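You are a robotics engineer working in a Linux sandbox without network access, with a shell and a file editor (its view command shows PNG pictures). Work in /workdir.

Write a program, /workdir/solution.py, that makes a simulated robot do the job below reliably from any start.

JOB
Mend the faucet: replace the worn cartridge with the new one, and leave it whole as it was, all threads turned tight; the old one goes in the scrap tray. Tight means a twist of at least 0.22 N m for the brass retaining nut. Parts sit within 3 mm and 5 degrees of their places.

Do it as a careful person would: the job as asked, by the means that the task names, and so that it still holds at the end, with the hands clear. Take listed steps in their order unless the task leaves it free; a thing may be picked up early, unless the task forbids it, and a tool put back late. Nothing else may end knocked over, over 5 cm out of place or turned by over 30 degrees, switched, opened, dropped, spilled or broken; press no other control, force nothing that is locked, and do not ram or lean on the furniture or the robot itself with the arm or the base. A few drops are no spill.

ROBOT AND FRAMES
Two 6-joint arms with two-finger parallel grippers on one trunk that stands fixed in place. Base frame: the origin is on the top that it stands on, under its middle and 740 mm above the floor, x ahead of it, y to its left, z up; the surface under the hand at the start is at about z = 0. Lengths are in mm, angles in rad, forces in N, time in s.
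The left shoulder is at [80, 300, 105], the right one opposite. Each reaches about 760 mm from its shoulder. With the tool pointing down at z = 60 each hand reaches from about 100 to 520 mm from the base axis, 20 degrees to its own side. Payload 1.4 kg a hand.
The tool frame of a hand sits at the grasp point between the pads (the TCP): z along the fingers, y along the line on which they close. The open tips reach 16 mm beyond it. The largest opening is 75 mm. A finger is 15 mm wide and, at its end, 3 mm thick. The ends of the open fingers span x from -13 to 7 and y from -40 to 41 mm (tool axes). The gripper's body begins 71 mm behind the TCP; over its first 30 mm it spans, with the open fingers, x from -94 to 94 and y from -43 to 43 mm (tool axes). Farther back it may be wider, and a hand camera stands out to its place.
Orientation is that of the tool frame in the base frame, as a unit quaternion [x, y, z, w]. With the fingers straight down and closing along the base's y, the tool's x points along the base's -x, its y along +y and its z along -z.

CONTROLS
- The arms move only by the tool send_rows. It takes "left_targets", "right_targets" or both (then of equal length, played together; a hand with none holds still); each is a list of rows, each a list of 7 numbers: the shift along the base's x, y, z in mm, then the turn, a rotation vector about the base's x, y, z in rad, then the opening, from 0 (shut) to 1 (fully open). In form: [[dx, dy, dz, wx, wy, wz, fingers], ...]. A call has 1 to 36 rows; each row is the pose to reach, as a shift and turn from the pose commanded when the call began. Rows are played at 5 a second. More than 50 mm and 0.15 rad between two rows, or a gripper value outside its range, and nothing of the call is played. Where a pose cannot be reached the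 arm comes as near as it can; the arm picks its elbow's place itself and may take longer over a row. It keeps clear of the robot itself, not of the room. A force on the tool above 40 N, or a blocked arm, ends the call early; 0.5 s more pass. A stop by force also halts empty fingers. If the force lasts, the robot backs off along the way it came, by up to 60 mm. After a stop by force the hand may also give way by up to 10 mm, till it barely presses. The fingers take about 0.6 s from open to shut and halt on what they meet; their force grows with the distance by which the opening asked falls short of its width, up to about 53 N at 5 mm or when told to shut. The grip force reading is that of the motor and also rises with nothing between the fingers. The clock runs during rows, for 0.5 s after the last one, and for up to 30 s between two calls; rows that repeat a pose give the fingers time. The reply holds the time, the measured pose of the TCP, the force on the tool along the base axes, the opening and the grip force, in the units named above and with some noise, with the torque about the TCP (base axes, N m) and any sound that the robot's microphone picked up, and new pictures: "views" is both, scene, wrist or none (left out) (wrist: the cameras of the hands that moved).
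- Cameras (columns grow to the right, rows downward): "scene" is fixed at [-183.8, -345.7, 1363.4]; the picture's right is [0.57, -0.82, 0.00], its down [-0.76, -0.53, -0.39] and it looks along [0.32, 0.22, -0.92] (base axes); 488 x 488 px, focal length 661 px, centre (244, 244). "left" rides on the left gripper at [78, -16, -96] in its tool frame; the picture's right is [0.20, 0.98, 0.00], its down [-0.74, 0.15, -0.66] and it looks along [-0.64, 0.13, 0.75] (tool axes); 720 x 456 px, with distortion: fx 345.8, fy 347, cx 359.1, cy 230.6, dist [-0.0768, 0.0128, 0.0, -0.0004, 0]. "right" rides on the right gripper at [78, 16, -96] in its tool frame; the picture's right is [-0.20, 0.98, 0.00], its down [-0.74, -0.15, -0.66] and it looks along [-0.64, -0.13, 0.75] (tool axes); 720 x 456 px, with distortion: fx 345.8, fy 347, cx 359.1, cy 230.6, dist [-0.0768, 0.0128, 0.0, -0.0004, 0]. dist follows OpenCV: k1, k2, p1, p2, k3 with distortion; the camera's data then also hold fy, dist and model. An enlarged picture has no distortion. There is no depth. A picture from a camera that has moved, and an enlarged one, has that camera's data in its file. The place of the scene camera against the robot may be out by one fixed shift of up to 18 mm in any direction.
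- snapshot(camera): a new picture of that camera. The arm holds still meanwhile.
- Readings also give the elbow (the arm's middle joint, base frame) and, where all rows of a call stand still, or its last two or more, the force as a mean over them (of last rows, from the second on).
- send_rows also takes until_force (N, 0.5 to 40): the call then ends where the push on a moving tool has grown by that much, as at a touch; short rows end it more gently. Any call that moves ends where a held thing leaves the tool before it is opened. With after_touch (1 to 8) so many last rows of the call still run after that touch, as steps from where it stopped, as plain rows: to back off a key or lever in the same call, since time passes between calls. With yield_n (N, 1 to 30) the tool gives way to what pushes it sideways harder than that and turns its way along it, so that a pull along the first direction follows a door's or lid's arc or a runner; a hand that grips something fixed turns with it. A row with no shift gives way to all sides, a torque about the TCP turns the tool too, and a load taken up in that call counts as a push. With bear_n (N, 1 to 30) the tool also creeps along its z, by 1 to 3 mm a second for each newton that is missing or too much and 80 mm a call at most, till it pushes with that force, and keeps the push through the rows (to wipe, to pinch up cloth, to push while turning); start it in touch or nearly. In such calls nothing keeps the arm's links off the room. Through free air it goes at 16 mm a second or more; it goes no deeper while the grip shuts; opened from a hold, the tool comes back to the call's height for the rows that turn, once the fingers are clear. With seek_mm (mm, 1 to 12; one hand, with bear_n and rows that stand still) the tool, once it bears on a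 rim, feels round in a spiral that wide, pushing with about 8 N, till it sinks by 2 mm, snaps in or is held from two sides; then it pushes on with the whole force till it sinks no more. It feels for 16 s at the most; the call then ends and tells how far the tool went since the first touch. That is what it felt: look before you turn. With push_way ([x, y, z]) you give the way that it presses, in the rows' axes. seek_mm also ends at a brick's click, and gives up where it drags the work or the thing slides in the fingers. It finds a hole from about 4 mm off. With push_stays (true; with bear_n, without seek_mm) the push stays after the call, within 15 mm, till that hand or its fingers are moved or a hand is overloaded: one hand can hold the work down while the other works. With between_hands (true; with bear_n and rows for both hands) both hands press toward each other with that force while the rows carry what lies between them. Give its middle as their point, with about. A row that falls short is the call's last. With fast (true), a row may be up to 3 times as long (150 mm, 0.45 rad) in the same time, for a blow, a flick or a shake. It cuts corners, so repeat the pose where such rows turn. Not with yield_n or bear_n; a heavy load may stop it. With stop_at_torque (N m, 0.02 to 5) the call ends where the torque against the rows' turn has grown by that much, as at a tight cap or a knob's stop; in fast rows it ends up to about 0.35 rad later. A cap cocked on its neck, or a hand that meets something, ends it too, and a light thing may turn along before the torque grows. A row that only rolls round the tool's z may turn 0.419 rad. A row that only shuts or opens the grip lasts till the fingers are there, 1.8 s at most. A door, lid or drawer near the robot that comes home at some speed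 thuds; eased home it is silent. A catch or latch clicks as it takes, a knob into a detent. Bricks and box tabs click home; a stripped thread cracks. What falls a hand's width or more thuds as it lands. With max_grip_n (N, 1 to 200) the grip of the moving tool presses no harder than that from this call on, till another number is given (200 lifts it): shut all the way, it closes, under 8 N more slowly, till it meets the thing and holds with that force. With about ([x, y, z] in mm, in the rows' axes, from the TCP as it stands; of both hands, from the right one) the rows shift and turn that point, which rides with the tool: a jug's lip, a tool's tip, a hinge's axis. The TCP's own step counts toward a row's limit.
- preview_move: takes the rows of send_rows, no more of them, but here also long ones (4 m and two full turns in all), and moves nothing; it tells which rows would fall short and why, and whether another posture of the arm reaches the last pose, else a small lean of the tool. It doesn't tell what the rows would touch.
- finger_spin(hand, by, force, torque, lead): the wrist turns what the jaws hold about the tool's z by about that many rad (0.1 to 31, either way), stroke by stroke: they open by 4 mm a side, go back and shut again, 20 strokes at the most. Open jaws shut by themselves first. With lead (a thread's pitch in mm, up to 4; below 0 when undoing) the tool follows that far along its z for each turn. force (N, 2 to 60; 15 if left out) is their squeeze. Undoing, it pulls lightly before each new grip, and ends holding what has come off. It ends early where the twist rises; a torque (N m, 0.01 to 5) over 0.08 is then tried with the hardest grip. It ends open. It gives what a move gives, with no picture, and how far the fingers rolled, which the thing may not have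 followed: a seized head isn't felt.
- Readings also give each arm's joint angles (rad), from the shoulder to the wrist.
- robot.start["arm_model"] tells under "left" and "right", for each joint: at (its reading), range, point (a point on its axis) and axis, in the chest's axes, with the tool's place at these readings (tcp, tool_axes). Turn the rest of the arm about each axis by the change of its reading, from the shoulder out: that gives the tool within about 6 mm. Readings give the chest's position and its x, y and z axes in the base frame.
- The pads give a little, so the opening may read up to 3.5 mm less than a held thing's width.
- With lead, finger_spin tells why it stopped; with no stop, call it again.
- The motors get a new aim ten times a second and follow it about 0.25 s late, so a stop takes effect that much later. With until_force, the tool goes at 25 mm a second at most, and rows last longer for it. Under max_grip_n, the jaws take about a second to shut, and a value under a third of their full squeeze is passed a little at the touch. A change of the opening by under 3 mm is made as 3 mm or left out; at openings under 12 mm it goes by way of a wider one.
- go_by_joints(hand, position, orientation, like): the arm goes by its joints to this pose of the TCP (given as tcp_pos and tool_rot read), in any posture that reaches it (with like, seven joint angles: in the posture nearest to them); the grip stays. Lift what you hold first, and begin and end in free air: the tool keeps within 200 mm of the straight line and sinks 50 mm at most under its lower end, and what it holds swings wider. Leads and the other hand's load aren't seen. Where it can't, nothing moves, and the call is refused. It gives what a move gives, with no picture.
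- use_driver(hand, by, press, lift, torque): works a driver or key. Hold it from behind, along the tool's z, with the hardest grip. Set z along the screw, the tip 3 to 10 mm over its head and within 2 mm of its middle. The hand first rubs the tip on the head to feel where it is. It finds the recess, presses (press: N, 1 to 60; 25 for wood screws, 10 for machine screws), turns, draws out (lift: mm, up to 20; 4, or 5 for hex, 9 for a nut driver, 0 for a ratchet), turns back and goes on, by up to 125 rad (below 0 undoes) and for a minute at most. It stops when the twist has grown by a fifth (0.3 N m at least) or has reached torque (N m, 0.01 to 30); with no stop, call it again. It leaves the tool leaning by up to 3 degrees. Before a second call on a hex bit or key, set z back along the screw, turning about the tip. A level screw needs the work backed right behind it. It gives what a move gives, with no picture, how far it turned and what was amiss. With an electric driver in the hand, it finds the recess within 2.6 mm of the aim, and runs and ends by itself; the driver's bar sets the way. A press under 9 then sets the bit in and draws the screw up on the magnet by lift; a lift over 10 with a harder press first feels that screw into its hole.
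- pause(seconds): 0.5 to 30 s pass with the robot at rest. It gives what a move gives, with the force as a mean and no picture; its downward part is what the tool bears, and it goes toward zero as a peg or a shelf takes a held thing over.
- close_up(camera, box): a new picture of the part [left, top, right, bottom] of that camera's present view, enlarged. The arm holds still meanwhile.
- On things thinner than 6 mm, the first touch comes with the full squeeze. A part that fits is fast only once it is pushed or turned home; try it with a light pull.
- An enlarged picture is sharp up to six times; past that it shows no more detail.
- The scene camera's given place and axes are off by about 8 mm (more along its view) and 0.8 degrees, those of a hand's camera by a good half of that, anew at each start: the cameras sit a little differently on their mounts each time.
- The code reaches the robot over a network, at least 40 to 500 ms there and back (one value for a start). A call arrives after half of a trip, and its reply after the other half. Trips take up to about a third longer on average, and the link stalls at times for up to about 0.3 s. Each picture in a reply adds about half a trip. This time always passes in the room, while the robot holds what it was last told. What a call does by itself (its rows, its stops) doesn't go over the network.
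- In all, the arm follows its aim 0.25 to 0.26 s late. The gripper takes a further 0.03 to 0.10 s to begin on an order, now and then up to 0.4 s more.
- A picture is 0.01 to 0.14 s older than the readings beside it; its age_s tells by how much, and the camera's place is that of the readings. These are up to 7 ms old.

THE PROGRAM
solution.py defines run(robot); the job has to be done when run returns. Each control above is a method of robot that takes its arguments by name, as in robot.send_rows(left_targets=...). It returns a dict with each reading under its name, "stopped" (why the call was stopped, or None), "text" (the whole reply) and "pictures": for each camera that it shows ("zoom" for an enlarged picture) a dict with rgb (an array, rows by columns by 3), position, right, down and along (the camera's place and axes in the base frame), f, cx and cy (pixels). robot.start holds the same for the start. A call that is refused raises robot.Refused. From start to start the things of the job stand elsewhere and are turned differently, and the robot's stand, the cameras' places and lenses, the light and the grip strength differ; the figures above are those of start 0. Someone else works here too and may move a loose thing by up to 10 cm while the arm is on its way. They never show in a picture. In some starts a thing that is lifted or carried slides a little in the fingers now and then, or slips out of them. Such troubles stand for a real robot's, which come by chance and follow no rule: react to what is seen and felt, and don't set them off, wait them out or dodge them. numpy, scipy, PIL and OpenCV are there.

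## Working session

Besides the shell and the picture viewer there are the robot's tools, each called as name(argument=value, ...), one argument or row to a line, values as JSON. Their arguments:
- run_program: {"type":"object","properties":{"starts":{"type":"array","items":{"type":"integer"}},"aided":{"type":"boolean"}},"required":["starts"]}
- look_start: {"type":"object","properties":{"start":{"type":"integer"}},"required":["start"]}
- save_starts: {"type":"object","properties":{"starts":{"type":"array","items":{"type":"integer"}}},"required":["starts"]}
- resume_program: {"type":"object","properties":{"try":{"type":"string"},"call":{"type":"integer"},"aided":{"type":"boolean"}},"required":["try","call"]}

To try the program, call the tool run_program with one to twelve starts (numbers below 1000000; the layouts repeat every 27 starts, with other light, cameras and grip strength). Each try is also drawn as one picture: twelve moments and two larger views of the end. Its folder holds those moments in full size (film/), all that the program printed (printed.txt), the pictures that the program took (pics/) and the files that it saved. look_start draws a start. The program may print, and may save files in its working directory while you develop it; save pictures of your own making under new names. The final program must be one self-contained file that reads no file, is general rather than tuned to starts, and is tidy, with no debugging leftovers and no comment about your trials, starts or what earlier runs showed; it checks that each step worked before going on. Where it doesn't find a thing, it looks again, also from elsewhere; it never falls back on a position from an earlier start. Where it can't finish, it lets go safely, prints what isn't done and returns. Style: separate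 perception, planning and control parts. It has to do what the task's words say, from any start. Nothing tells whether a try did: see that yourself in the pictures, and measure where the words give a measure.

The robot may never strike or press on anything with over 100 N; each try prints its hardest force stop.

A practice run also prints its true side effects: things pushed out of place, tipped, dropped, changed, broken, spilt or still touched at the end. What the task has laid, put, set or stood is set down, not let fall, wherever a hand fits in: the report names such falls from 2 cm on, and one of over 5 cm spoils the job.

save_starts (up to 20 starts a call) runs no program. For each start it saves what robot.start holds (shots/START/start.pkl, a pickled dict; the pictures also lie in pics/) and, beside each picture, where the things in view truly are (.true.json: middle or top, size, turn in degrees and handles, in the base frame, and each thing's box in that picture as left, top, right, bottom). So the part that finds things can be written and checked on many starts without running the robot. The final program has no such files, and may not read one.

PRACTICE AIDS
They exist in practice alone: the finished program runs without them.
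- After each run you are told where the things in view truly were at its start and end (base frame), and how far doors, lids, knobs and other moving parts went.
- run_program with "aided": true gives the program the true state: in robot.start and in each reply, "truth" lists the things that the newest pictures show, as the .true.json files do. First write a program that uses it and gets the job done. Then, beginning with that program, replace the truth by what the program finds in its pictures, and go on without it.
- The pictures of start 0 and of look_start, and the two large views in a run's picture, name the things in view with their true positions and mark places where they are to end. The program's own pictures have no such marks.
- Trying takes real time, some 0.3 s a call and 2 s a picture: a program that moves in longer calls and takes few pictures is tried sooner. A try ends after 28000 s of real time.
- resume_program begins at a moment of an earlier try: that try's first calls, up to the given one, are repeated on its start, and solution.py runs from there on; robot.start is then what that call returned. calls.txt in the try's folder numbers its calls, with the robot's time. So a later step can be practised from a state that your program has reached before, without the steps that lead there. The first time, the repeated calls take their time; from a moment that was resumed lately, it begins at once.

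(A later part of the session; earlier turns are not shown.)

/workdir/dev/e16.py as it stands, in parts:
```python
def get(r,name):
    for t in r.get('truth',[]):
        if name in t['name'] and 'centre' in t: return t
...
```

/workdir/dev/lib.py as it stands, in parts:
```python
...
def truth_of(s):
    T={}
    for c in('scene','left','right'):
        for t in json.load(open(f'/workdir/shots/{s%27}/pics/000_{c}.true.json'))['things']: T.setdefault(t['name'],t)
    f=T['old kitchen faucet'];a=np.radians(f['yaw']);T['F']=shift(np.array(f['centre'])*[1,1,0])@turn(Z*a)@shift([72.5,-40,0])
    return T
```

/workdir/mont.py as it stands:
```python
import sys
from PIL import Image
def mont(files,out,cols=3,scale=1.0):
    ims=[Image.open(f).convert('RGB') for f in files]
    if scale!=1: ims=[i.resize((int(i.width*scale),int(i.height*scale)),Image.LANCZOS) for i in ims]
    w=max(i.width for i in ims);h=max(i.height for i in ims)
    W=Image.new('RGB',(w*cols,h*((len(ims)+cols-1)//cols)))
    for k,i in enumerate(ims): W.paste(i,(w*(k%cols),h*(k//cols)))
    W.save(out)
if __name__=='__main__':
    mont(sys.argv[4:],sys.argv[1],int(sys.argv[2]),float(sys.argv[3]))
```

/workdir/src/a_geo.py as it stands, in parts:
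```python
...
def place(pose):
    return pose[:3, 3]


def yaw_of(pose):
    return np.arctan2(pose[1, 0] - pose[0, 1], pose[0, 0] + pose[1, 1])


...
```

```bash
cd /workdir; cat dev/kin.py dev/ctl.py dev/mk.sh; cat dev/t8.py; cat dev/t5.py
```

```text
import numpy as np
from scipy.spatial.transform import Rotation as Rot

def rotv(v): return Rot.from_rotvec(v).as_matrix()
def vec_of(R): return Rot.from_matrix(R).as_rotvec()
def unit(v):
    v=np.asarray(v,float); return v/np.linalg.norm(v)
DOWN=np.diag([-1.,1.,-1.])
def down_rot(yaw,lean=0.0):
    """tool down, its -x toward azimuth yaw, tip leaning toward that azimuth by lean"""
    return rotv([0,0,yaw])@rotv([0,-lean,0])@DOWN
class Kin:
    def __init__(s,model,chest):
        keep=[i for i,a in enumerate(model['axis']) if np.linalg.norm(a)>.5]
        s.keep=keep
        s.at=np.array(model['at'])[keep]; s.rng=np.array(model['range'])[keep]
        s.pt=np.array(model['point'])[keep]+chest; s.ax=np.array([unit(model['axis'][i]) for i in keep])
        s.tcp=np.array(model['tcp'])+chest
        s.R=Rot.from_matrix(np.array(model['tool_axes']).T).as_matrix()
    def fk(s,q,jac=False):
        R=np.eye(3);t=np.zeros(3);A=[];P=[]
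        for i in range(6):
            A.append(R@s.ax[i]);P.append(R@s.pt[i]+t)
            Ri=rotv(s.ax[i]*(q[i]-s.at[i]))
            t=t+R@(s.pt[i]-Ri@s.pt[i]);R=R@Ri
        p=R@s.tcp+t
        if not jac: return p,R@s.R
        A=np.array(A);P=np.array(P)
        return p,R@s.R,np.vstack([np.cross(A,p-P).T,A.T])
    def ik(s,p,R,q=None):
        if q is None:
            q=s.at.copy(); d=p-s.pt[0]; q[0]=np.arctan2(d[1],d[0])*s.ax[0][2]
        q=q.copy()
        for _ in range(60):
            pp,RR,J=s.fk(q,True)
            e=np.r_[p-pp,vec_of(R@RR.T)*200]; J=J.copy();J[3:]*=200
            if np.linalg.norm(e)<.01:break
            d=np.linalg.solve(J.T@J+4*np.eye(6),J.T@e)
            q+=d*min(1,.4/np.abs(d).max())
        q[5]=(q[5]+np.pi)%(2*np.pi)-np.pi
        return q,np.linalg.norm(e)
    def margin(s,q): return np.minimum(q-s.rng[:,0],s.rng[:,1]-q)
import pickle,time
LOG=[];T0=time.time()
def fmt(v,n=1): return '['+' '.join(f'{x:.{n}f}' for x in np.ravel(v))+']'
class Arm:
    def __init__(s,robot,side):
        s.robot=robot;s.side=side
        st=robot.start
        s.kin=Kin(st['arm_model'][side] if 'arm_model' in st else MODEL[side],np.array([0,0,105.]))
        s.take(st)
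        s.grip=1.0 if s.opening>70 else (0.0 if s.gforce>10 else s.opening/75)
        s.qc=s.q.copy();s.band=np.array([6,8,11,10,10,10])*1e-3;s.bias=np.zeros(6)
    def take(s,r):
        h=s.side;s.r=r
        s.p=np.array(r[h+'_tcp_pos']);s.R=Rot.from_quat(r[h+'_tool_rot']).as_matrix()
        s.f=np.array(r[h+'_ft_force']);s.tq=np.array(r[h+'_torque']);s.opening=r[h+'_opening'];s.gforce=r[h+'_gripper_force']
        s.q=s.kin.ik(s.p,s.R,np.array(r[h+'_joint angles'])[s.kin.keep])[0]
        return r
    def show(s,tag=''):
        extra=[l for l in s.r['text'].split('\n') if not l.startswith(('left_','right_','chest','t:')) and 'joints allow' not in l]
        print(f"{time.time()-T0:.0f}s {tag} t={s.r['t']} {s.side[0]} p={fmt(s.p)} rot={fmt(np.degrees(vec_of(s.R@DOWN.T)))} f={fmt(s.f,0)} tq={fmt(s.tq,2)} o={s.opening} g={s.gforce:.0f} lag={fmt((s.q-s.qc)*1e3,0)}",' | '.join(extra)[:260])
    def play(s,qs,grip=None,tag='play',**kw):
        kw.setdefault('views','none')
        g=s.grip if grip is None else grip
        p0,R0=s.kin.fk(s.qc);rows=[]
        gs=g if np.ndim(g) else [g]*len(qs)
        for q,g in zip(qs,gs):
            p,R=s.kin.fk(q);rows.append([float(x) for x in(*(p-p0),*vec_of(R@R0.T),g)])
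        r=s.take(s.robot.send_rows(**{s.side+'_targets':rows},**kw))
        s.grip=g;s.qc=np.array(qs[-1])
        if r['stopped']: s.qc=s.q.copy()
        LOG.append((tag,s.side,qs,s.q,s.qc,{k:v for k,v in r.items() if k!='pictures'}))
        if tag: s.show(tag)
        return r
    def split(s,q0,q1,mm=46,rad=.135):
        for n in range(1,37):
            P=[s.kin.fk(q0+(q1-q0)*i/n) for i in range(n+1)]
            if all(np.linalg.norm(b[0]-a[0])<mm and np.linalg.norm(vec_of(b[1]@a[1].T))<rad for a,b in zip(P,P[1:])):break
        return [q0+(q1-q0)*(i+1)/n for i in range(n)]
    def solve(s,p,R):
        q,e=s.kin.ik(np.array(p,float),R)
        if e>1 or s.kin.margin(q).min()<0.02: print('UNREACH',e,fmt(s.kin.margin(q),2))
        return q
    def travel(s,p,R,**kw):
        q=s.solve(p,R);s.play(s.split(s.qc,q+s.bias),tag='travel',**kw)
    def settle(s,p,R,n=3,mm=.5,deg=.4,speed=10,**kw):
        q=s.solve(p,R)
        for i in range(n):
            ep=s.p-p;er=np.degrees(vec_of(s.R@R.T))
            if np.linalg.norm(ep)<mm and np.linalg.norm(er)<deg:break
            e=q-s.q;sg=np.sign(e)*(np.abs(e)>1.2e-3)
            s.play(s.split(s.qc,q+s.bias+sg*s.band,mm=speed),tag='',**kw)
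            res=(q-s.q)*np.abs(sg)
            s.bias+=.5*res;s.band=np.clip(s.band+.2*res*sg,.002,.04)
            print('     settle e0',fmt(e*1e3,0),'res',fmt((q-s.q)*1e3,0),fmt(s.p-p),fmt(np.degrees(vec_of(s.R@R.T))))
        s.show('settled')
    def line(s,p,R=None,step=5,wstep=.12,start=None,hold=0,tag='line',**kw):
        p0,R0=start or (s.p,s.R);R=R0 if R is None else R;w=vec_of(R@R0.T);d=np.array(p)-p0
        n=max(1,int(np.ceil(max(np.linalg.norm(d)/step,np.linalg.norm(w)/wstep))));Q=[s.kin.ik(p0,R0,s.q)[0]]
        for i in range(n): Q.append(s.kin.ik(p0+d*(i+1)/n,rotv(w*(i+1)/n)@R0,Q[-1])[0])
        qs=[b+s.bias+s.band*np.tanh((b-a)*n/3e-3) for a,b in zip(Q,Q[1:])]
        return s.play(qs+[qs[-1]]*hold,tag=tag,**kw)
    def setgrip(s,g,**kw): return s.play([s.qc],grip=g,tag='grip',**kw)
    def snap(s,cam=None):
        r=s.robot.snapshot(camera=cam or s.side);return r
    def zoom(s,P,half,cam=None,pic=None):
        cam=cam or s.side
        if pic is None:
            pic=s.robot.snapshot(camera=cam)['pictures'][cam]
        v=View(pic);u=v.project(P);h=half/((np.array(P)-v.p)@v.R[:,2])*v.f[0]
        r=s.robot.close_up(camera=cam,box=[float(x) for x in np.clip([u[0]-h,u[1]-h,u[0]+h,u[1]+h],0,[v.w,v.h,v.w,v.h])])
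        return r
    def azim(s,p):
        v=np.array(p)-s.kin.pt[0];return np.arctan2(v[1],v[0])
def dump(): pickle.dump(LOG,open('log.pkl','wb'))
def spin(A,**kw):
    A.take(A.robot.finger_spin(hand=A.side,**kw));A.qc=A.q.copy();A.show('spin '+str(kw))
def roll(A,a,dz=0,grip=None,step=.4,**kw):
    n=int(np.ceil(abs(a)/step));p0,R0=A.kin.fk(A.qc);Q=[A.qc]
    for i in range(n): Q.append(A.kin.ik(p0+np.array([0,0,dz*(i+1)/n]),rotv(R0[:,2]*a*(i+1)/n)@R0,Q[-1])[0])
    return A.play(Q[1:],grip=grip,tag=f'roll {a:.2f}',**kw)
def tr(r,*names):
    for t in r.get('truth',[]):
        if 'centre' in t and any(n in t['name'] for n in names): print('    T',t['name'],t['centre'],t['size'],t['yaw'],t['tilt'],t['foot_top_z'])

def sync(A):
    p,R=A.p.copy(),A.R.copy();q=A.q.copy()
    A.take(A.robot.go_by_joints(hand=A.side,position=[float(x) for x in p],orientation=[float(x) for x in Rot.from_matrix(R).as_quat()],like=A.r[A.side+'_joint angles']))
    A.qc=q;A.show('sync')
def rolls(A,q,a,dz=0,step=.4):
    n=int(np.ceil(abs(a)/step));p0,R0=A.kin.fk(q);Q=[q]
    for i in range(n): Q.append(A.kin.ik(p0+np.array([0,0,dz*(i+1)/n]),rotv(R0[:,2]*a*(i+1)/n)@R0,Q[-1])[0])
    return Q[1:]
def lean(R,az,a): return rotv(np.array([np.sin(az),-np.cos(az),0])*a)@R
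def reach(A,p,R):
    for a in np.arange(0,1.2,.02):
        R1=lean(R,A.azim(p),a);q,e=A.kin.ik(np.array(p,float),R1)
        if e<1 and A.kin.margin(q).min()>.05: return R1
    print('no reach',p);return None
#!/bin/bash
cd /workdir/dev; cat kin.py vis.py model.py ctl.py "$@" > ../solution.py
exec(open('/workdir/dev/lib.py').read());exec(open('/workdir/dev/kin.py').read())
from scipy.optimize import least_squares
D=pickle.load(open('/tmp/poses.pkl','rb'))
for s,h in[(s,h) for s in(1,6,9,21) for h in('right','left')]+[(4,'right')]:
    K=Kin(start(s)['arm_model'][h],np.array([0,0,105.]));F=truth_of(s)['F'];C=shift([0,0,140]);obs=[]
    for name,s_,tool,A,q in D:
        if s_==s and name[-1]==h[0] and q>.6 and not(name[:3] in('013','015','016') and 0):
            obs.append((K.ik(place(tool),tool[:3,:3])[0],inverse(tool)@A@C))
    def fk(q):
        p,R=K.fk(q);T=shift(p);T[:3,:3]=R;return T
    def f(x,mode):
        Fx=shift([x[6],x[7],0])@F@turn(Z*x[8])@C;r=[]
        for q,B in obs: r+=list(difference(fk(q+x[:6])@B,Fx)/[1,1,1,.008,.008,.008])
        return np.r_[r,x[:6]/.035,x[6:8]/(1 if mode else 100),x[8]/(.01 if mode else 1)]
    for mode in(1,0):
        r=least_squares(f,np.zeros(9),args=(mode,));e=r.fun[:6*len(obs)].reshape(-1,6)*[1,1,1,.46,.46,.46]
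        print(s,h[0],len(obs),'dq deg',r.x[:6]*57,'F',r.x[6:]*[1,1,57],'rms',np.sqrt((e**2).mean(0)))
exec(open('/workdir/dev/lib.py').read())
MOUNT={h:View(start(0)['pictures'][h],inverse(tool_of(start(0),h))).pose for h in('left','right')}
FIX={}
def fix_of(s,h):
    if (s,h) not in FIX:
        st=start(s);v=View(st['pictures'][h],inverse(tool_of(st,h)))
        FIX[s,h]=(locate(fingers(75),[np.eye(4)],[v],10,8,[4,4,4,.007,.007,.007])[0],v.pose)
    return FIX[s,h]
def looks(run,s,lo=0,hi=999):
    out=[]
    for f in sorted(glob.glob(f'runs/{run}/pics/*.png')):
        n,c=os.path.basename(f)[:-4].split('_')
        if not lo<=int(n)<=hi or int(n)==0 or c=='scene': continue
        v=load(f)
        if c=='zoom':
            if not out or np.linalg.norm(v.eye-out[-1]['eye'])>.3: continue
            out[-1]['V'].append(load(f,out[-1]['fix']));continue
        A,M=fix_of(s,c);tool=v.pose@inverse(M);fix=tool@inverse(A)@inverse(tool)
        out.append(dict(V=[load(f,fix)],tool=tool,fix=fix,eye=v.eye,name=f'{run}/{n}{c[0]}',s=s))
    return out
SP=[8,8,8,.06,.06,.06]
if __name__=='__main__':
    D=[]
    for s in(1,6,9,21):
        F=truth_of(s)['F']
        for L in looks(f'014_start{s}',s):
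            if np.linalg.norm((place(L['tool'])-place(F))[:2])>25: continue
            o=[(fingers(75),L['tool'])];S=[SLAB,BODY]+DOME+LEVER
            G=[turn(Z*a,place(F))@F for a in(-.05,0,.05)]
            L['A'],q=locate(S,G,L['V'][:1],24,12,SP,o);L['q']=q
            print(L['name'],'%.2f'%q,difference(L['A']@shift([0,0,140]),F@shift([0,0,140]))*[1,1,1,57,57,57],(rotation_vector(L['tool']@turn(Y*np.pi))*57).round());D.append(L)
    best=[]
    for z0 in range(70,110,3):
        for z1 in range(100,125,3):
            for r in(9,10,11,12):
                S=[rod((-22,0,z0),(-140,0,z1),r)];t=0
                for L in D:
                    if L['q']>.5: t+=max(0,best_shift(L['V'][0],carry_marks(L['A'],S[0].edges(carry(inverse(L['A']),L['V'][0].eye))),0,0)[0])
                best.append((round(t,2),z0,z1,r))
    print(sorted(best)[-6:])
```

```bash
cd /workdir; rm -f v.png; python3 mont.py v.png 3 1 shots/0/pics/000_scene.png shots/3/pics/000_scene.png shots/8/pics/000_scene.png shots/14/pics/000_scene.png shots/21/pics/000_scene.png shots/26/pics/000_scene.png; cat dev/e14.py dev/e16.py; cat dev/model.py; ls runs/021_start4 runs/021_start4/pics | head -40
```

```text
def get(r,name):
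    for t in r.get('truth',[]):
        if name in t['name'] and 'centre' in t: return t
def run(robot):
    A=Arm(robot,'right');A.band*=.7
    b=np.array([202,-111.,0]);az=A.azim(b)
    for tq in(.2,.2):
        roll(A,.2,stop_at_torque=tq,step=.02)
        A.take(robot.pause(seconds=.5));A.show('pause')
    r=A.snap();tr(r,'nut','old')
    A.setgrip(1)
    A.line(A.p+[0,0,35],step=15)
    A.travel(b+[0,0,200],down_rot(az,.2))
    P=np.array([195,-470,0.]);a2=A.azim(P)
    A.travel(P+[0,0,190],down_rot(a2,.2))
    R=down_rot(a2,.15)
    A.travel(P+[0,0,60],R)
    A.line(P+[2,1,21],R,step=8)
    A.setgrip(0)
    A.line(A.p+[0,0,60],step=15)
    r=A.snap();tr(r,'dome')
    R=down_rot(az,.15)
    A.travel(P+[0,0,205],down_rot(a2,.3))
    A.travel(b+[0,0,195],R)
    for i in range(2):
        r=A.snap();tr(r,'dome');t=get(r,'dome')
        A.settle(A.p*[1,1,0]+[0,0,185]+(b-np.array(t['centre']))*[1,1,0],R,n=1)
    r=A.snap();tr(r,'dome');A.zoom(b+[0,0,150],55,pic=r['pictures']['right'])
    A.line(A.p*[1,1,0]+[0,0,130],step=5,until_force=6)
    r=A.snap();tr(r,'dome')
    for i in range(3):
        A.line(A.p-[0,0,8*(i+1)],step=4,until_force=25)
        r=A.snap();tr(r,'dome')
        if get(r,'dome')['centre'][2]<129.5:break
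    A.setgrip(1)
    r=A.snap();tr(r,'dome')
    A.line(A.p+[0,0,55],step=15)
    P=np.array([290,-413,0.]);a2=np.radians(-25)
    A.travel(P+[0,0,190],down_rot(a2,.3))
    R=down_rot(a2,.3)
    A.travel(P+[0,0,60],R)
    r=A.snap();tr(r,'lever');A.zoom(P+[0,0,15],50,pic=r['pictures']['right'])
    A.line(P+[1,0,19],R,step=8)
    A.setgrip(0)
    A.line(A.p+[0,0,60],step=15)
    r=A.snap();tr(r,'lever')
    R=down_rot(np.radians(15),.125)
    A.travel(P+[0,0,205],down_rot(a2,.3))
    A.travel(b+[0,0,190],R)
    r=A.snap();tr(r,'lever');A.zoom(b+[0,0,160],55,pic=r['pictures']['right'])
    dump()
def get(r,name):
    for t in r.get('truth',[]):
        if name in t['name'] and 'centre' in t: return t
def run(robot):
    A=Arm(robot,'right');A.qc=A.q-np.array([-1,-5,12,-12,-3,-1])*1e-3;A.band*=.7
    b=np.array([202,-111.,0])
    R=rotv([0,0,.02])@down_rot(np.radians(15),.08)
    A.settle(A.p*[1,1,0]+[0,0,178]+[0,-3,0],R,n=1)
    for i in range(2):
        r=A.snap();tr(r,'lever');t=get(r,'lever');a=np.radians(t['yaw']-90)
        hub=np.array(t['centre'])-33.5*np.array([np.cos(a),np.sin(a),0])
        A.settle(A.p*[1,1,0]+[0,0,176]+(b-hub)*[1,1,0],R,n=1)
    r=A.snap();tr(r,'lever');A.zoom(b+[0,0,160],45,pic=r['pictures']['right'])
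    A.line(A.p*[1,1,0]+[0,0,155],step=4,until_force=5)
    r=A.snap();tr(r,'lever')
    for i in range(4):
        A.line(A.p-[0,0,8*(i+1)],step=4,until_force=35)
        r=A.snap();tr(r,'lever')
        if 'heard' in A.r['text']:break
    A.line(A.p+[0,0,1])
    A.setgrip(1)
    A.line(A.p+[0,0,30],lean(R,A.azim(b),.15),step=15)
    r=A.snap();tr(r,'lever')
MODEL={'left': {'at': [0.01047, 0.4372, 0.00017, 1.32767, 1.37741, 1.55648, 0.00925], 'range': [[-2.58309, 3.01942], [-1.53589, 2.05949], [0.0, 0.0], [0.03491, 3.05433], [-1.53589, 1.53589], [0.03491, 3.10669], [-2.05949, 2.05949]], 'point': [[60.0, 300.0, -40.9], [80.0, 299.8, 0.0], [80.0, 299.8, 0.0], [191.8, 298.6, 239.2], [443.7, 295.9, 250.8], [483.2, 295.6, 176.8], [443.6, 295.5, 141.5]], 'axis': [[0.0, 0.0, -1.0], [0.0105, 0.9999, 0.0], [0.0, 0.0, 0.0], [0.0105, 0.9999, 0.0], [0.0105, 0.9999, 0.0], [0.9999, -0.0105, -0.0008], [0.0009, 0.0142, 0.9999]], 'slides': [False, False, False, False, False, False, False], 'tcp': [399.5, 293.7, 10.6], 'tool_axes': [[-1.0, 0.0012, 0.0009], [0.0012, 0.9999, -0.0142], [-0.0009, -0.0142, -0.9999]]}, 'right': {'at': [0.0089, 0.45483, 0.0, 1.28404, 1.42367, 1.56032, 0.01169], 'range': [[-2.58309, 3.01942], [-1.53589, 2.05949], [0.0, 0.0], [0.03491, 3.05433], [-1.53589, 1.53589], [0.03491, 3.10669], [-2.05949, 2.05949]], 'point': [[60.0, -300.0, -40.9], [80.0, -299.8, 0.0], [80.0, -299.8, 0.0], [196.0, -298.8, 237.2], [447.5, -296.5, 255.4], [485.5, -296.2, 180.6], [445.3, -296.2, 146.1]], 'axis': [[0.0, 0.0, 1.0], [-0.0089, 1.0, 0.0], [0.0, 0.0, 0.0], [-0.0089, 1.0, 0.0], [-0.0089, 1.0, 0.0], [-0.9997, -0.0089, 0.0208], [-0.0208, 0.0103, -0.9997]], 'slides': [False, False, False, False, False, False, False], 'tcp': [398.5, -294.7, 16.1], 'tool_axes': [[-0.9998, 0.0027, 0.0209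], [0.0029, 0.9999, 0.0103], [-0.0208, 0.0103, -0.9997]]}}
runs/021_start4:
calls.txt
film
film.png
pics
printed.txt
solution.py

runs/021_start4/pics:
346_zoom.json
346_zoom.png
348_right.json
348_right.png
350_right.json
350_right.png
352_right.json
352_right.png
353_zoom.json
353_zoom.png
355_right.json
355_right.png
357_right.json
357_right.png
359_right.json
359_right.png
362_right.json
362_right.png
366_right.json
366_right.png
```

View /workdir/v.png

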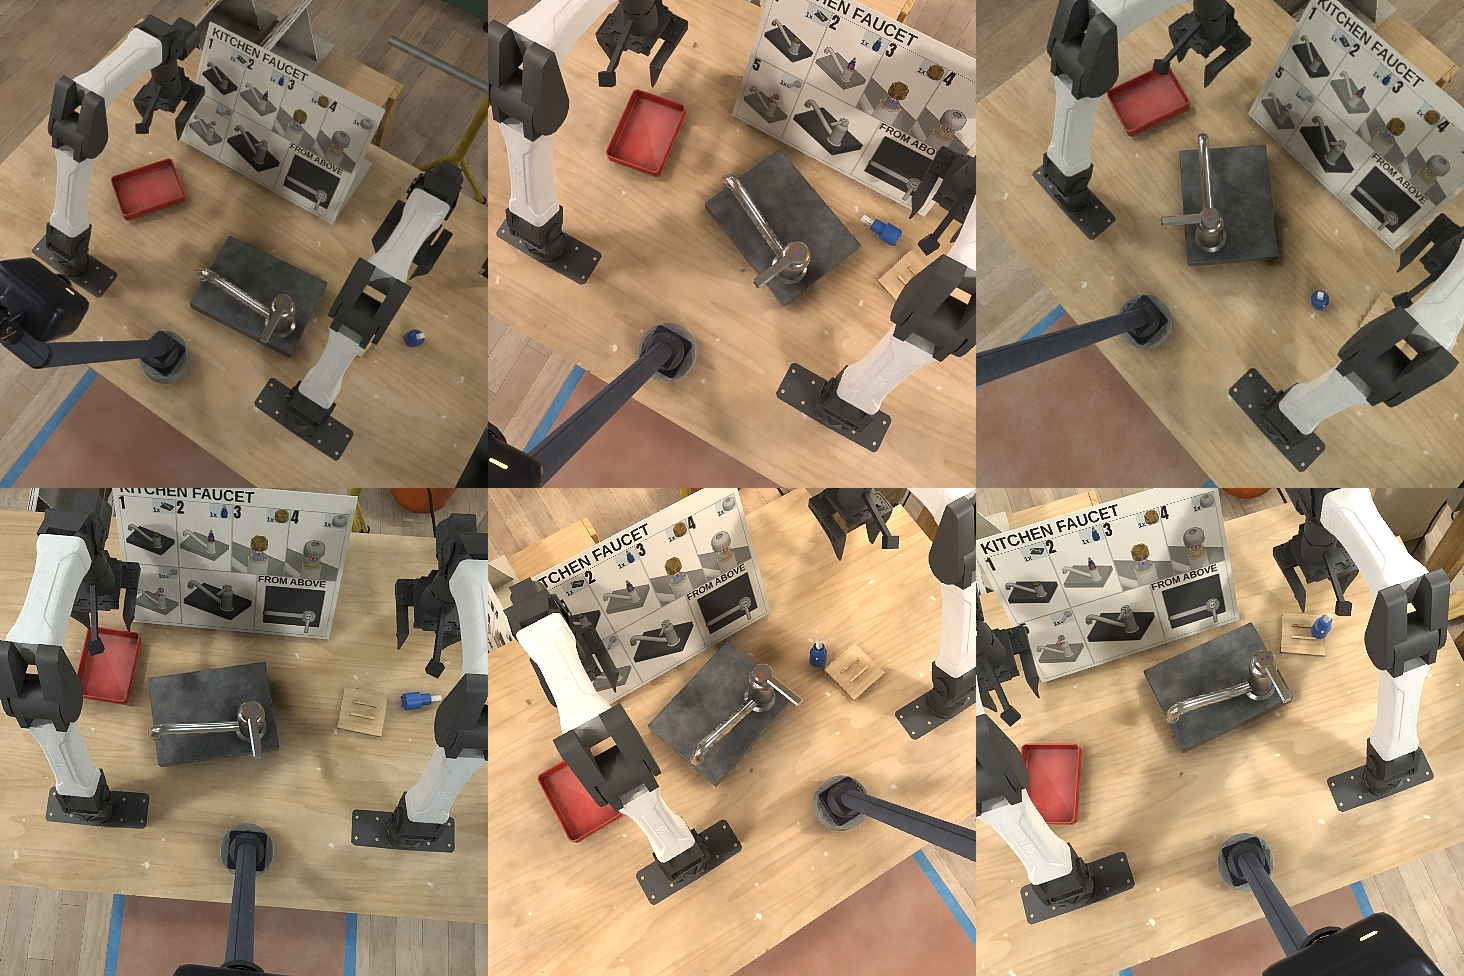

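```bash
cd /workdir; rm -f v.png; ls runs/014_start6/pics/*.png | tr '\n' ' '; cat dev/e9.py; python3 mont.py v.png 3 0.7 $(ls runs/014_start6/pics/*.png | grep -v scene | head -15)
```

```text
runs/014_start6/pics/000_left.png runs/014_start6/pics/000_right.png runs/014_start6/pics/000_scene.png runs/014_start6/pics/001_zoom.png runs/014_start6/pics/002_zoom.png runs/014_start6/pics/004_right.png runs/014_start6/pics/007_right.png runs/014_start6/pics/010_right.png runs/014_start6/pics/012_right.png runs/014_start6/pics/015_right.png runs/014_start6/pics/016_right.png runs/014_start6/pics/017_zoom.png runs/014_start6/pics/032_right.png runs/014_start6/pics/033_zoom.png runs/014_start6/pics/035_zoom.png runs/014_start6/pics/038_left.png runs/014_start6/pics/040_left.png runs/014_start6/pics/043_left.png runs/014_start6/pics/045_left.png runs/014_start6/pics/046_left.png runs/014_start6/pics/047_zoom.png def run(robot):
    T={t['name']:t for t in robot.start['truth']}
    arms={h:Arm(robot,h) for h in('left','right')}
    b=np.array(T['chrome dome']['centre'])*[1,1,0]
    sc=robot.start['pictures']['scene']
    arms['left'].zoom(np.array(T['old kitchen faucet']['centre']),190,cam='scene',pic=sc)
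    rng=np.random.default_rng(int(abs(b[0])))
    for h in('right','left'):
        A=arms[h];A.band*=.7;sg=1 if h=='left' else -1;az=A.azim(b)
        robot.close_up(camera=h,box=[220,120,500,297])
        home=np.array([230,sg*330,200.]);Rh=reach(A,home,down_rot(0))
        A.travel(home,Rh);A.snap()
        poses=[(200,down_rot(az+sg*1.6)),(200,down_rot(az)),(200,down_rot(az-sg*1.6))]
        if h=='right': poses=[(215,down_rot(az+1.65,-1.0)),(215,down_rot(az+1.65,-.5))]+poses
        if np.linalg.norm((b-A.kin.pt[0])[:2])>400: poses=[(200,down_rot(az+.5)),(200,down_rot(az-.5))]
        for z,R in poses:
            p=b+[0,0,z];R=reach(A,p,R)
            if R is None: continue
            A.travel(p,R);A.snap()
        A.zoom(b+[0,0,150],45)
        if h=='right':
            for i in range(5): A.settle(p+rng.normal(size=3)*1.5+[0,0,-1],rotv(rng.normal(size=3)*.008)@R,n=2,mm=.1)
        A.travel(home,Rh)
        if h=='right':
            c=np.array(T['new cartridge']['centre'])*[1,1,0] if 'new cartridge' in T else None
            if c is not None:
                a=A.azim(c);p=c+[0,0,125]-30*np.array([np.cos(a),np.sin(a),0])
                A.travel(p,reach(A,p,down_rot(a)));A.zoom(c+[0,0,30],55)
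                A.travel(home,Rh)
    dump()
```

View /workdir/v.png

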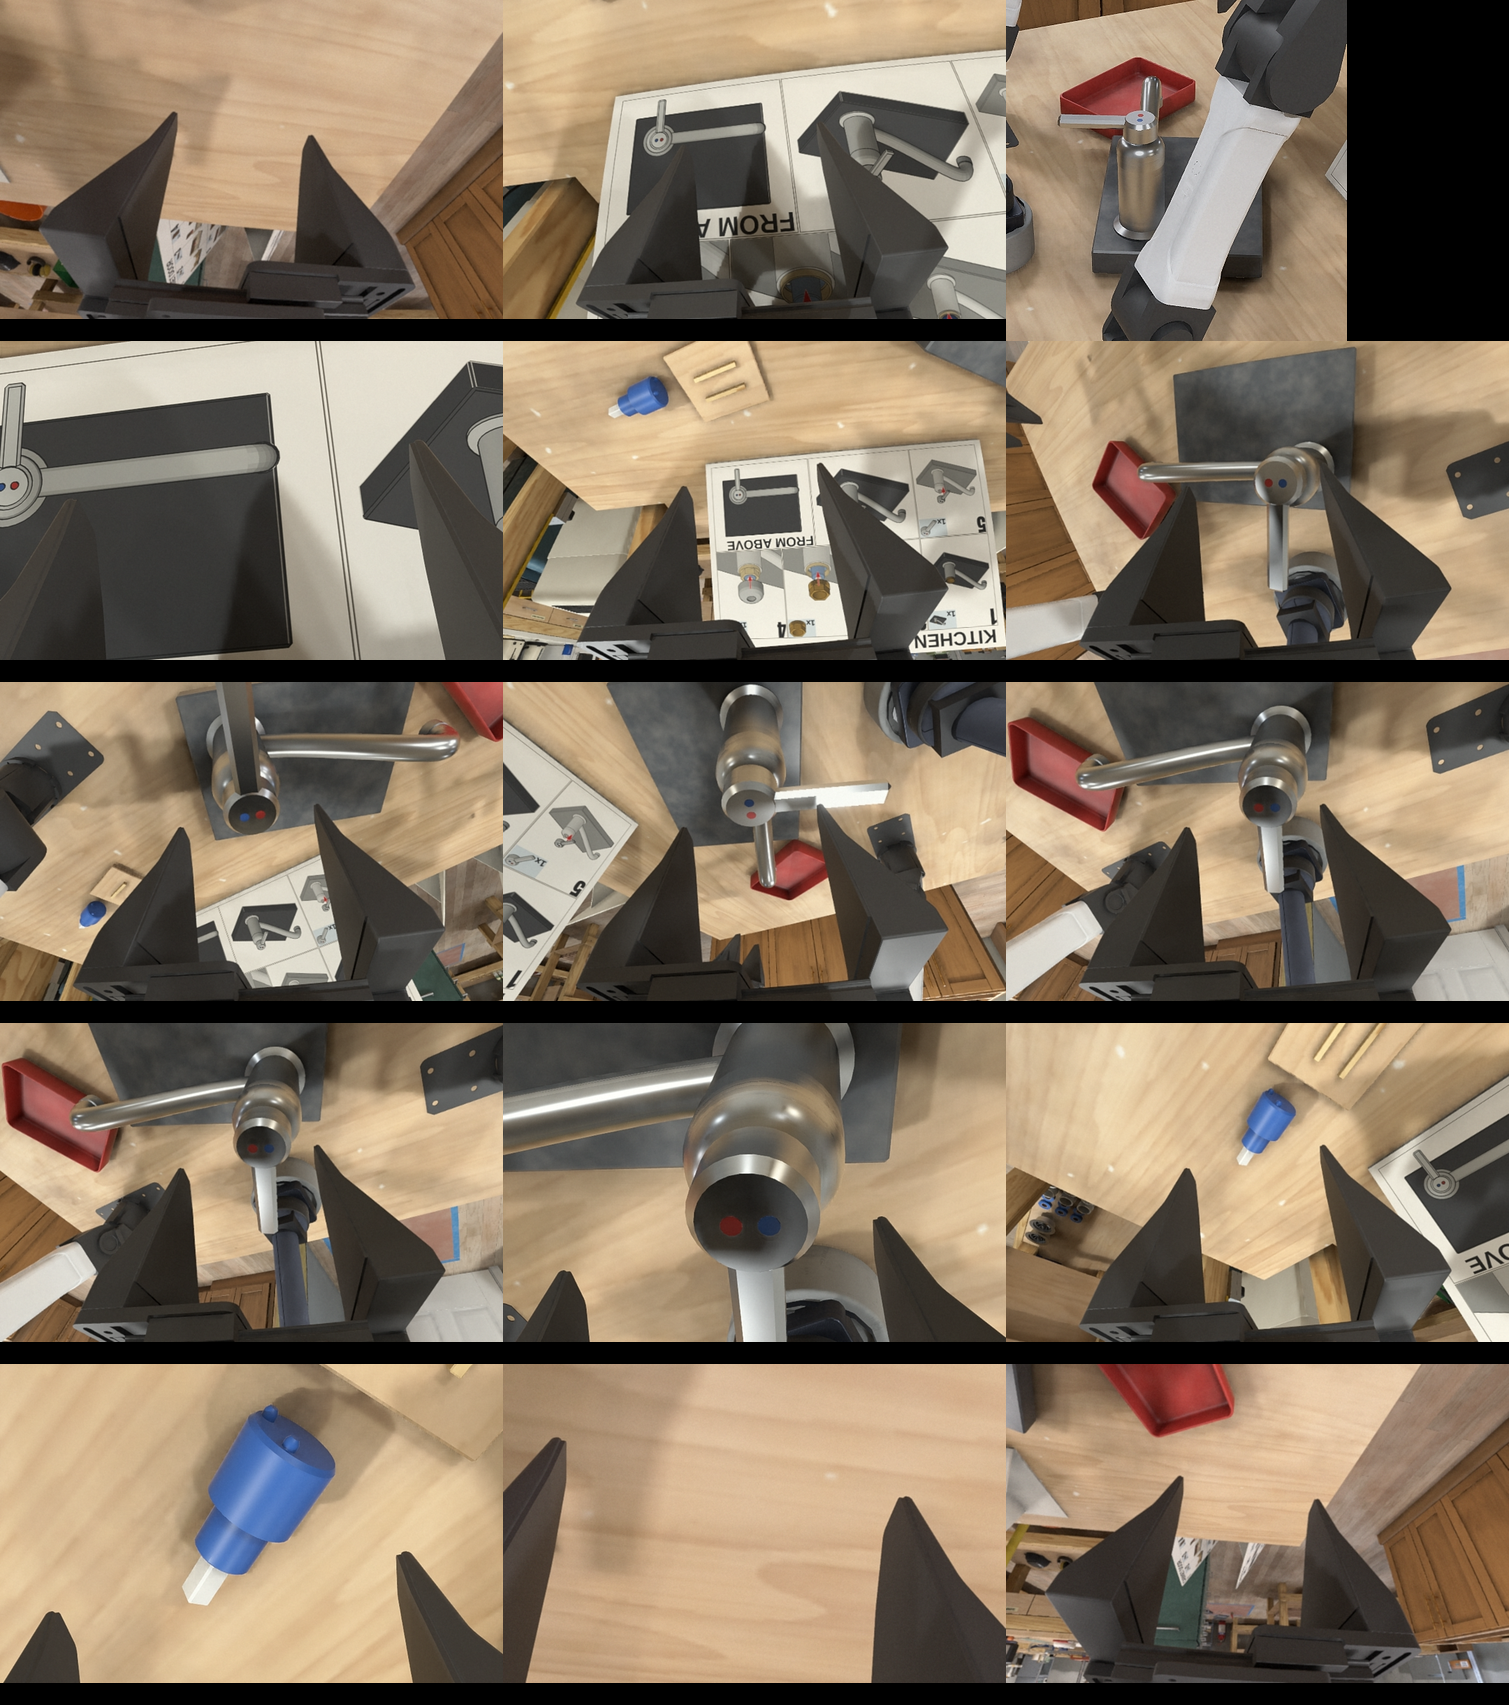

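```bash
cd /workdir; cat > /tmp/lay.py <<'E'
exec(open('/workdir/dev/lib.py').read())
for s in range(27):
    T=truth_of(s);F=T['F']
    f=lambda n:(f"{np.round(T[n]['centre']).astype(int)} y{T[n]['yaw']:.0f} t{T[n].get('tilt',0):.0f}" if n in T else '-')
    print(s,place(F)[:2].round().astype(int),round(yaw_of(F)/DEG),'| C',f('new cartridge'),'| B',f('spare part board'),'| T',f('scrap tray'),'| L',f('leaflet'))
print(truth_of(0)['leaflet'],truth_of(0)['new cartridge'],truth_of(3)['new cartridge'])
E
python3 /tmp/lay.py
```

```text
0 [ 191 -158] -83 | C [ 321 -406   38] y-43 t10 | B [ 281 -294    8] y-99 t0 | T [295 271  15] y-125 t0 | L [551  87 133] y-89 t0
1 [148  75] -138 | C [ 336 -241   38] y95 t10 | B [ 268 -138    8] y-87 t0 | T [344 377  15] y-103 t0 | L [554  85 133] y-91 t0
2 [209  -1] -63 | C [ 361 -193   38] y-11 t10 | B [ 265 -149    8] y-76 t0 | T [267 437  15] y-55 t0 | L [550 123 133] y-91 t0
3 [ 237 -115] -113 | C [ 387 -229   17] y-4 t90 | B [ 326 -325    8] y-110 t0 | T [339 250  15] y-81 t0 | L [551 -83 133] y-90 t0
4 [ 202 -111] -73 | C [ 367 -324   18] y73 t90 | B [ 267 -270    8] y-101 t0 | T [288 294  15] y-98 t0 | L [550 -20 133] y-91 t0
5 [239  -9] -62 | C [ 310 -237   38] y-76 t10 | B [ 373 -158    8] y-88 t0 | T [346 484  15] y-120 t0 | L [547 118 133] y-87 t0
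6 [156 -62] -115 | C [ 266 -473   17] y12 t90 | B [ 263 -369    8] y-78 t0 | T [251 237  15] y-64 t0 | L [ 497 -223  133] y-92 t0
7 [ 215 -183] -87 | C [ 363 -450   17] y20 t90 | B [ 280 -361    8] y-63 t0 | T [287 254  15] y-77 t0 | L [545   7 133] y-94 t0
8 [204  35] -128 | C [ 273 -197   38] y-149 t10 | B [ 349 -323    8] y-80 t0 | T [316 354  15] y-104 t0 | L [554 -19 133] y-89 t0
9 [ 201 -204] -108 | C [ 440 -350   17] y98 t90 | B [ 339 -394    8] y-80 t0 | T [262 251  15] y-73 t0 | L [544  -9 133] y-87 t0
10 [ 301 -148] -46 | C [ 365 -317   17] y-78 t90 | B [ 260 -312    8] y-88 t0 | T [340 228  15] y-105 t0 | L [547  48 133] y-92 t0
11 [251 -63] -71 | C [ 421 -185   18] y-56 t90 | B [ 327 -225    8] y-84 t0 | T [333 438  15] y-58 t0 | L [554 164 133] y-89 t0
12 [229 -43] -72 | C [ 385 -207   38] y110 t10 | B [ 282 -188    8] y-112 t0 | T [277 324  15] y-81 t0 | L [552  70 133] y-89 t0
13 [ 173 -159] -105 | C [ 334 -361   38] y-154 t10 | B [ 325 -475    8] y-56 t0 | T [372 187  15] y-103 t0 | L [ 545 -157  133] y-90 t0
14 [239  10] -77 | C [ 323 -329   17] y-169 t90 | B [ 293 -214    8] y-98 t0 | T [349 313  15] y-95 t0 | L [544  69 133] y-91 t0
15 [246 -47] -67 | C [ 254 -331   17] y-104 t90 | B [ 292 -224    8] y-117 t0 | T [292 292  15] y-115 t0 | L [540 138 133] y-92 t0
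16 [172 -33] -94 | C [ 264 -145   38] y135 t10 | B [ 342 -240    8] y-89 t0 | T [314 350  15] y-102 t0 | L [550  52 133] y-92 t0
17 [ 229 -105] -62 | C [ 344 -240   38] y-125 t10 | B [ 261 -291    8] y-89 t0 | T [279 231  15] y-95 t0 | L [544 -55 133] y-91 t0
18 [131  58] -141 | C [ 321 -342   38] y-115 t10 | B [ 266 -227    8] y-63 t0 | T [334 329  15] y-68 t0 | L [489  16 133] y-88 t0
19 [195  30] -109 | C [ 261 -173   38] y-122 t10 | B [ 302 -272    8] y-96 t0 | T [278 374  15] y-114 t0 | L [552  80 133] y-88 t0
20 [225 -93] -65 | C [ 310 -289   17] y180 t90 | B [ 334 -398    8] y-93 t0 | T [319 285  15] y-98 t0 | L [542  15 133] y-86 t0
21 [257  18] -73 | C [ 276 -134   38] y91 t10 | B [ 210 -183    8] y-80 t0 | T [275 415  15] y-90 t0 | L [510 100 133] y-90 t0
22 [225 -16] -49 | C [ 321 -239   38] y-116 t10 | B [ 266 -153    8] y-90 t0 | T [329 415  15] y-75 t0 | L [554 115 133] y-89 t0
23 [149 -78] -132 | C [ 247 -396   38] y161 t10 | B [ 290 -351    8] y-112 t0 | T [354 206  15] y-124 t0 | L [ 501 -130  133] y-91 t0
24 [ 182 -162] -90 | C [ 368 -309   38] y40 t10 | B [ 258 -385    8] y-101 t0 | T [298 219  15] y-51 t0 | L [543 -64 133] y-89 t0
25 [165 -95] -96 | C [ 285 -442   38] y9 t10 | B [ 292 -370    8] y-106 t0 | T [386 213  15] y-118 t0 | L [ 545 -163  133] y-91 t0
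26 [ 305 -142] -83 | C [ 378 -305   50] y112 t6 | B [ 389 -272    8] y-115 t0 | T [257 296  15] y-110 t0 | L [560  50 133] y-90 t0
{'name': 'leaflet', 'centre': [551.0, 87.0, 133.0], 'size': [420.0, 193.0, 265.0], 'yaw': -89.0, 'tilt': 0, 'foot_top_z': [0.0, 265.0], 'box': [181, 22, 385, 225]} {'name': 'new cartridge', 'centre': [321.0, -406.0, 38.0], 'size': [34.0, 34.0, 79.0], 'yaw': -43.0, 'tilt': 10, 'foot_top_z': [-4.0, 80.0], 'box': [404, 329, 425, 348]} {'name': 'new cartridge', 'centre': [387.0, -229.0, 17.0], 'size': [34.0, 34.0, 79.0], 'yaw': -4.0, 'tilt': 90, 'foot_top_z': [-5.0, 40.0], 'box': [373, 215, 414, 246]}
```

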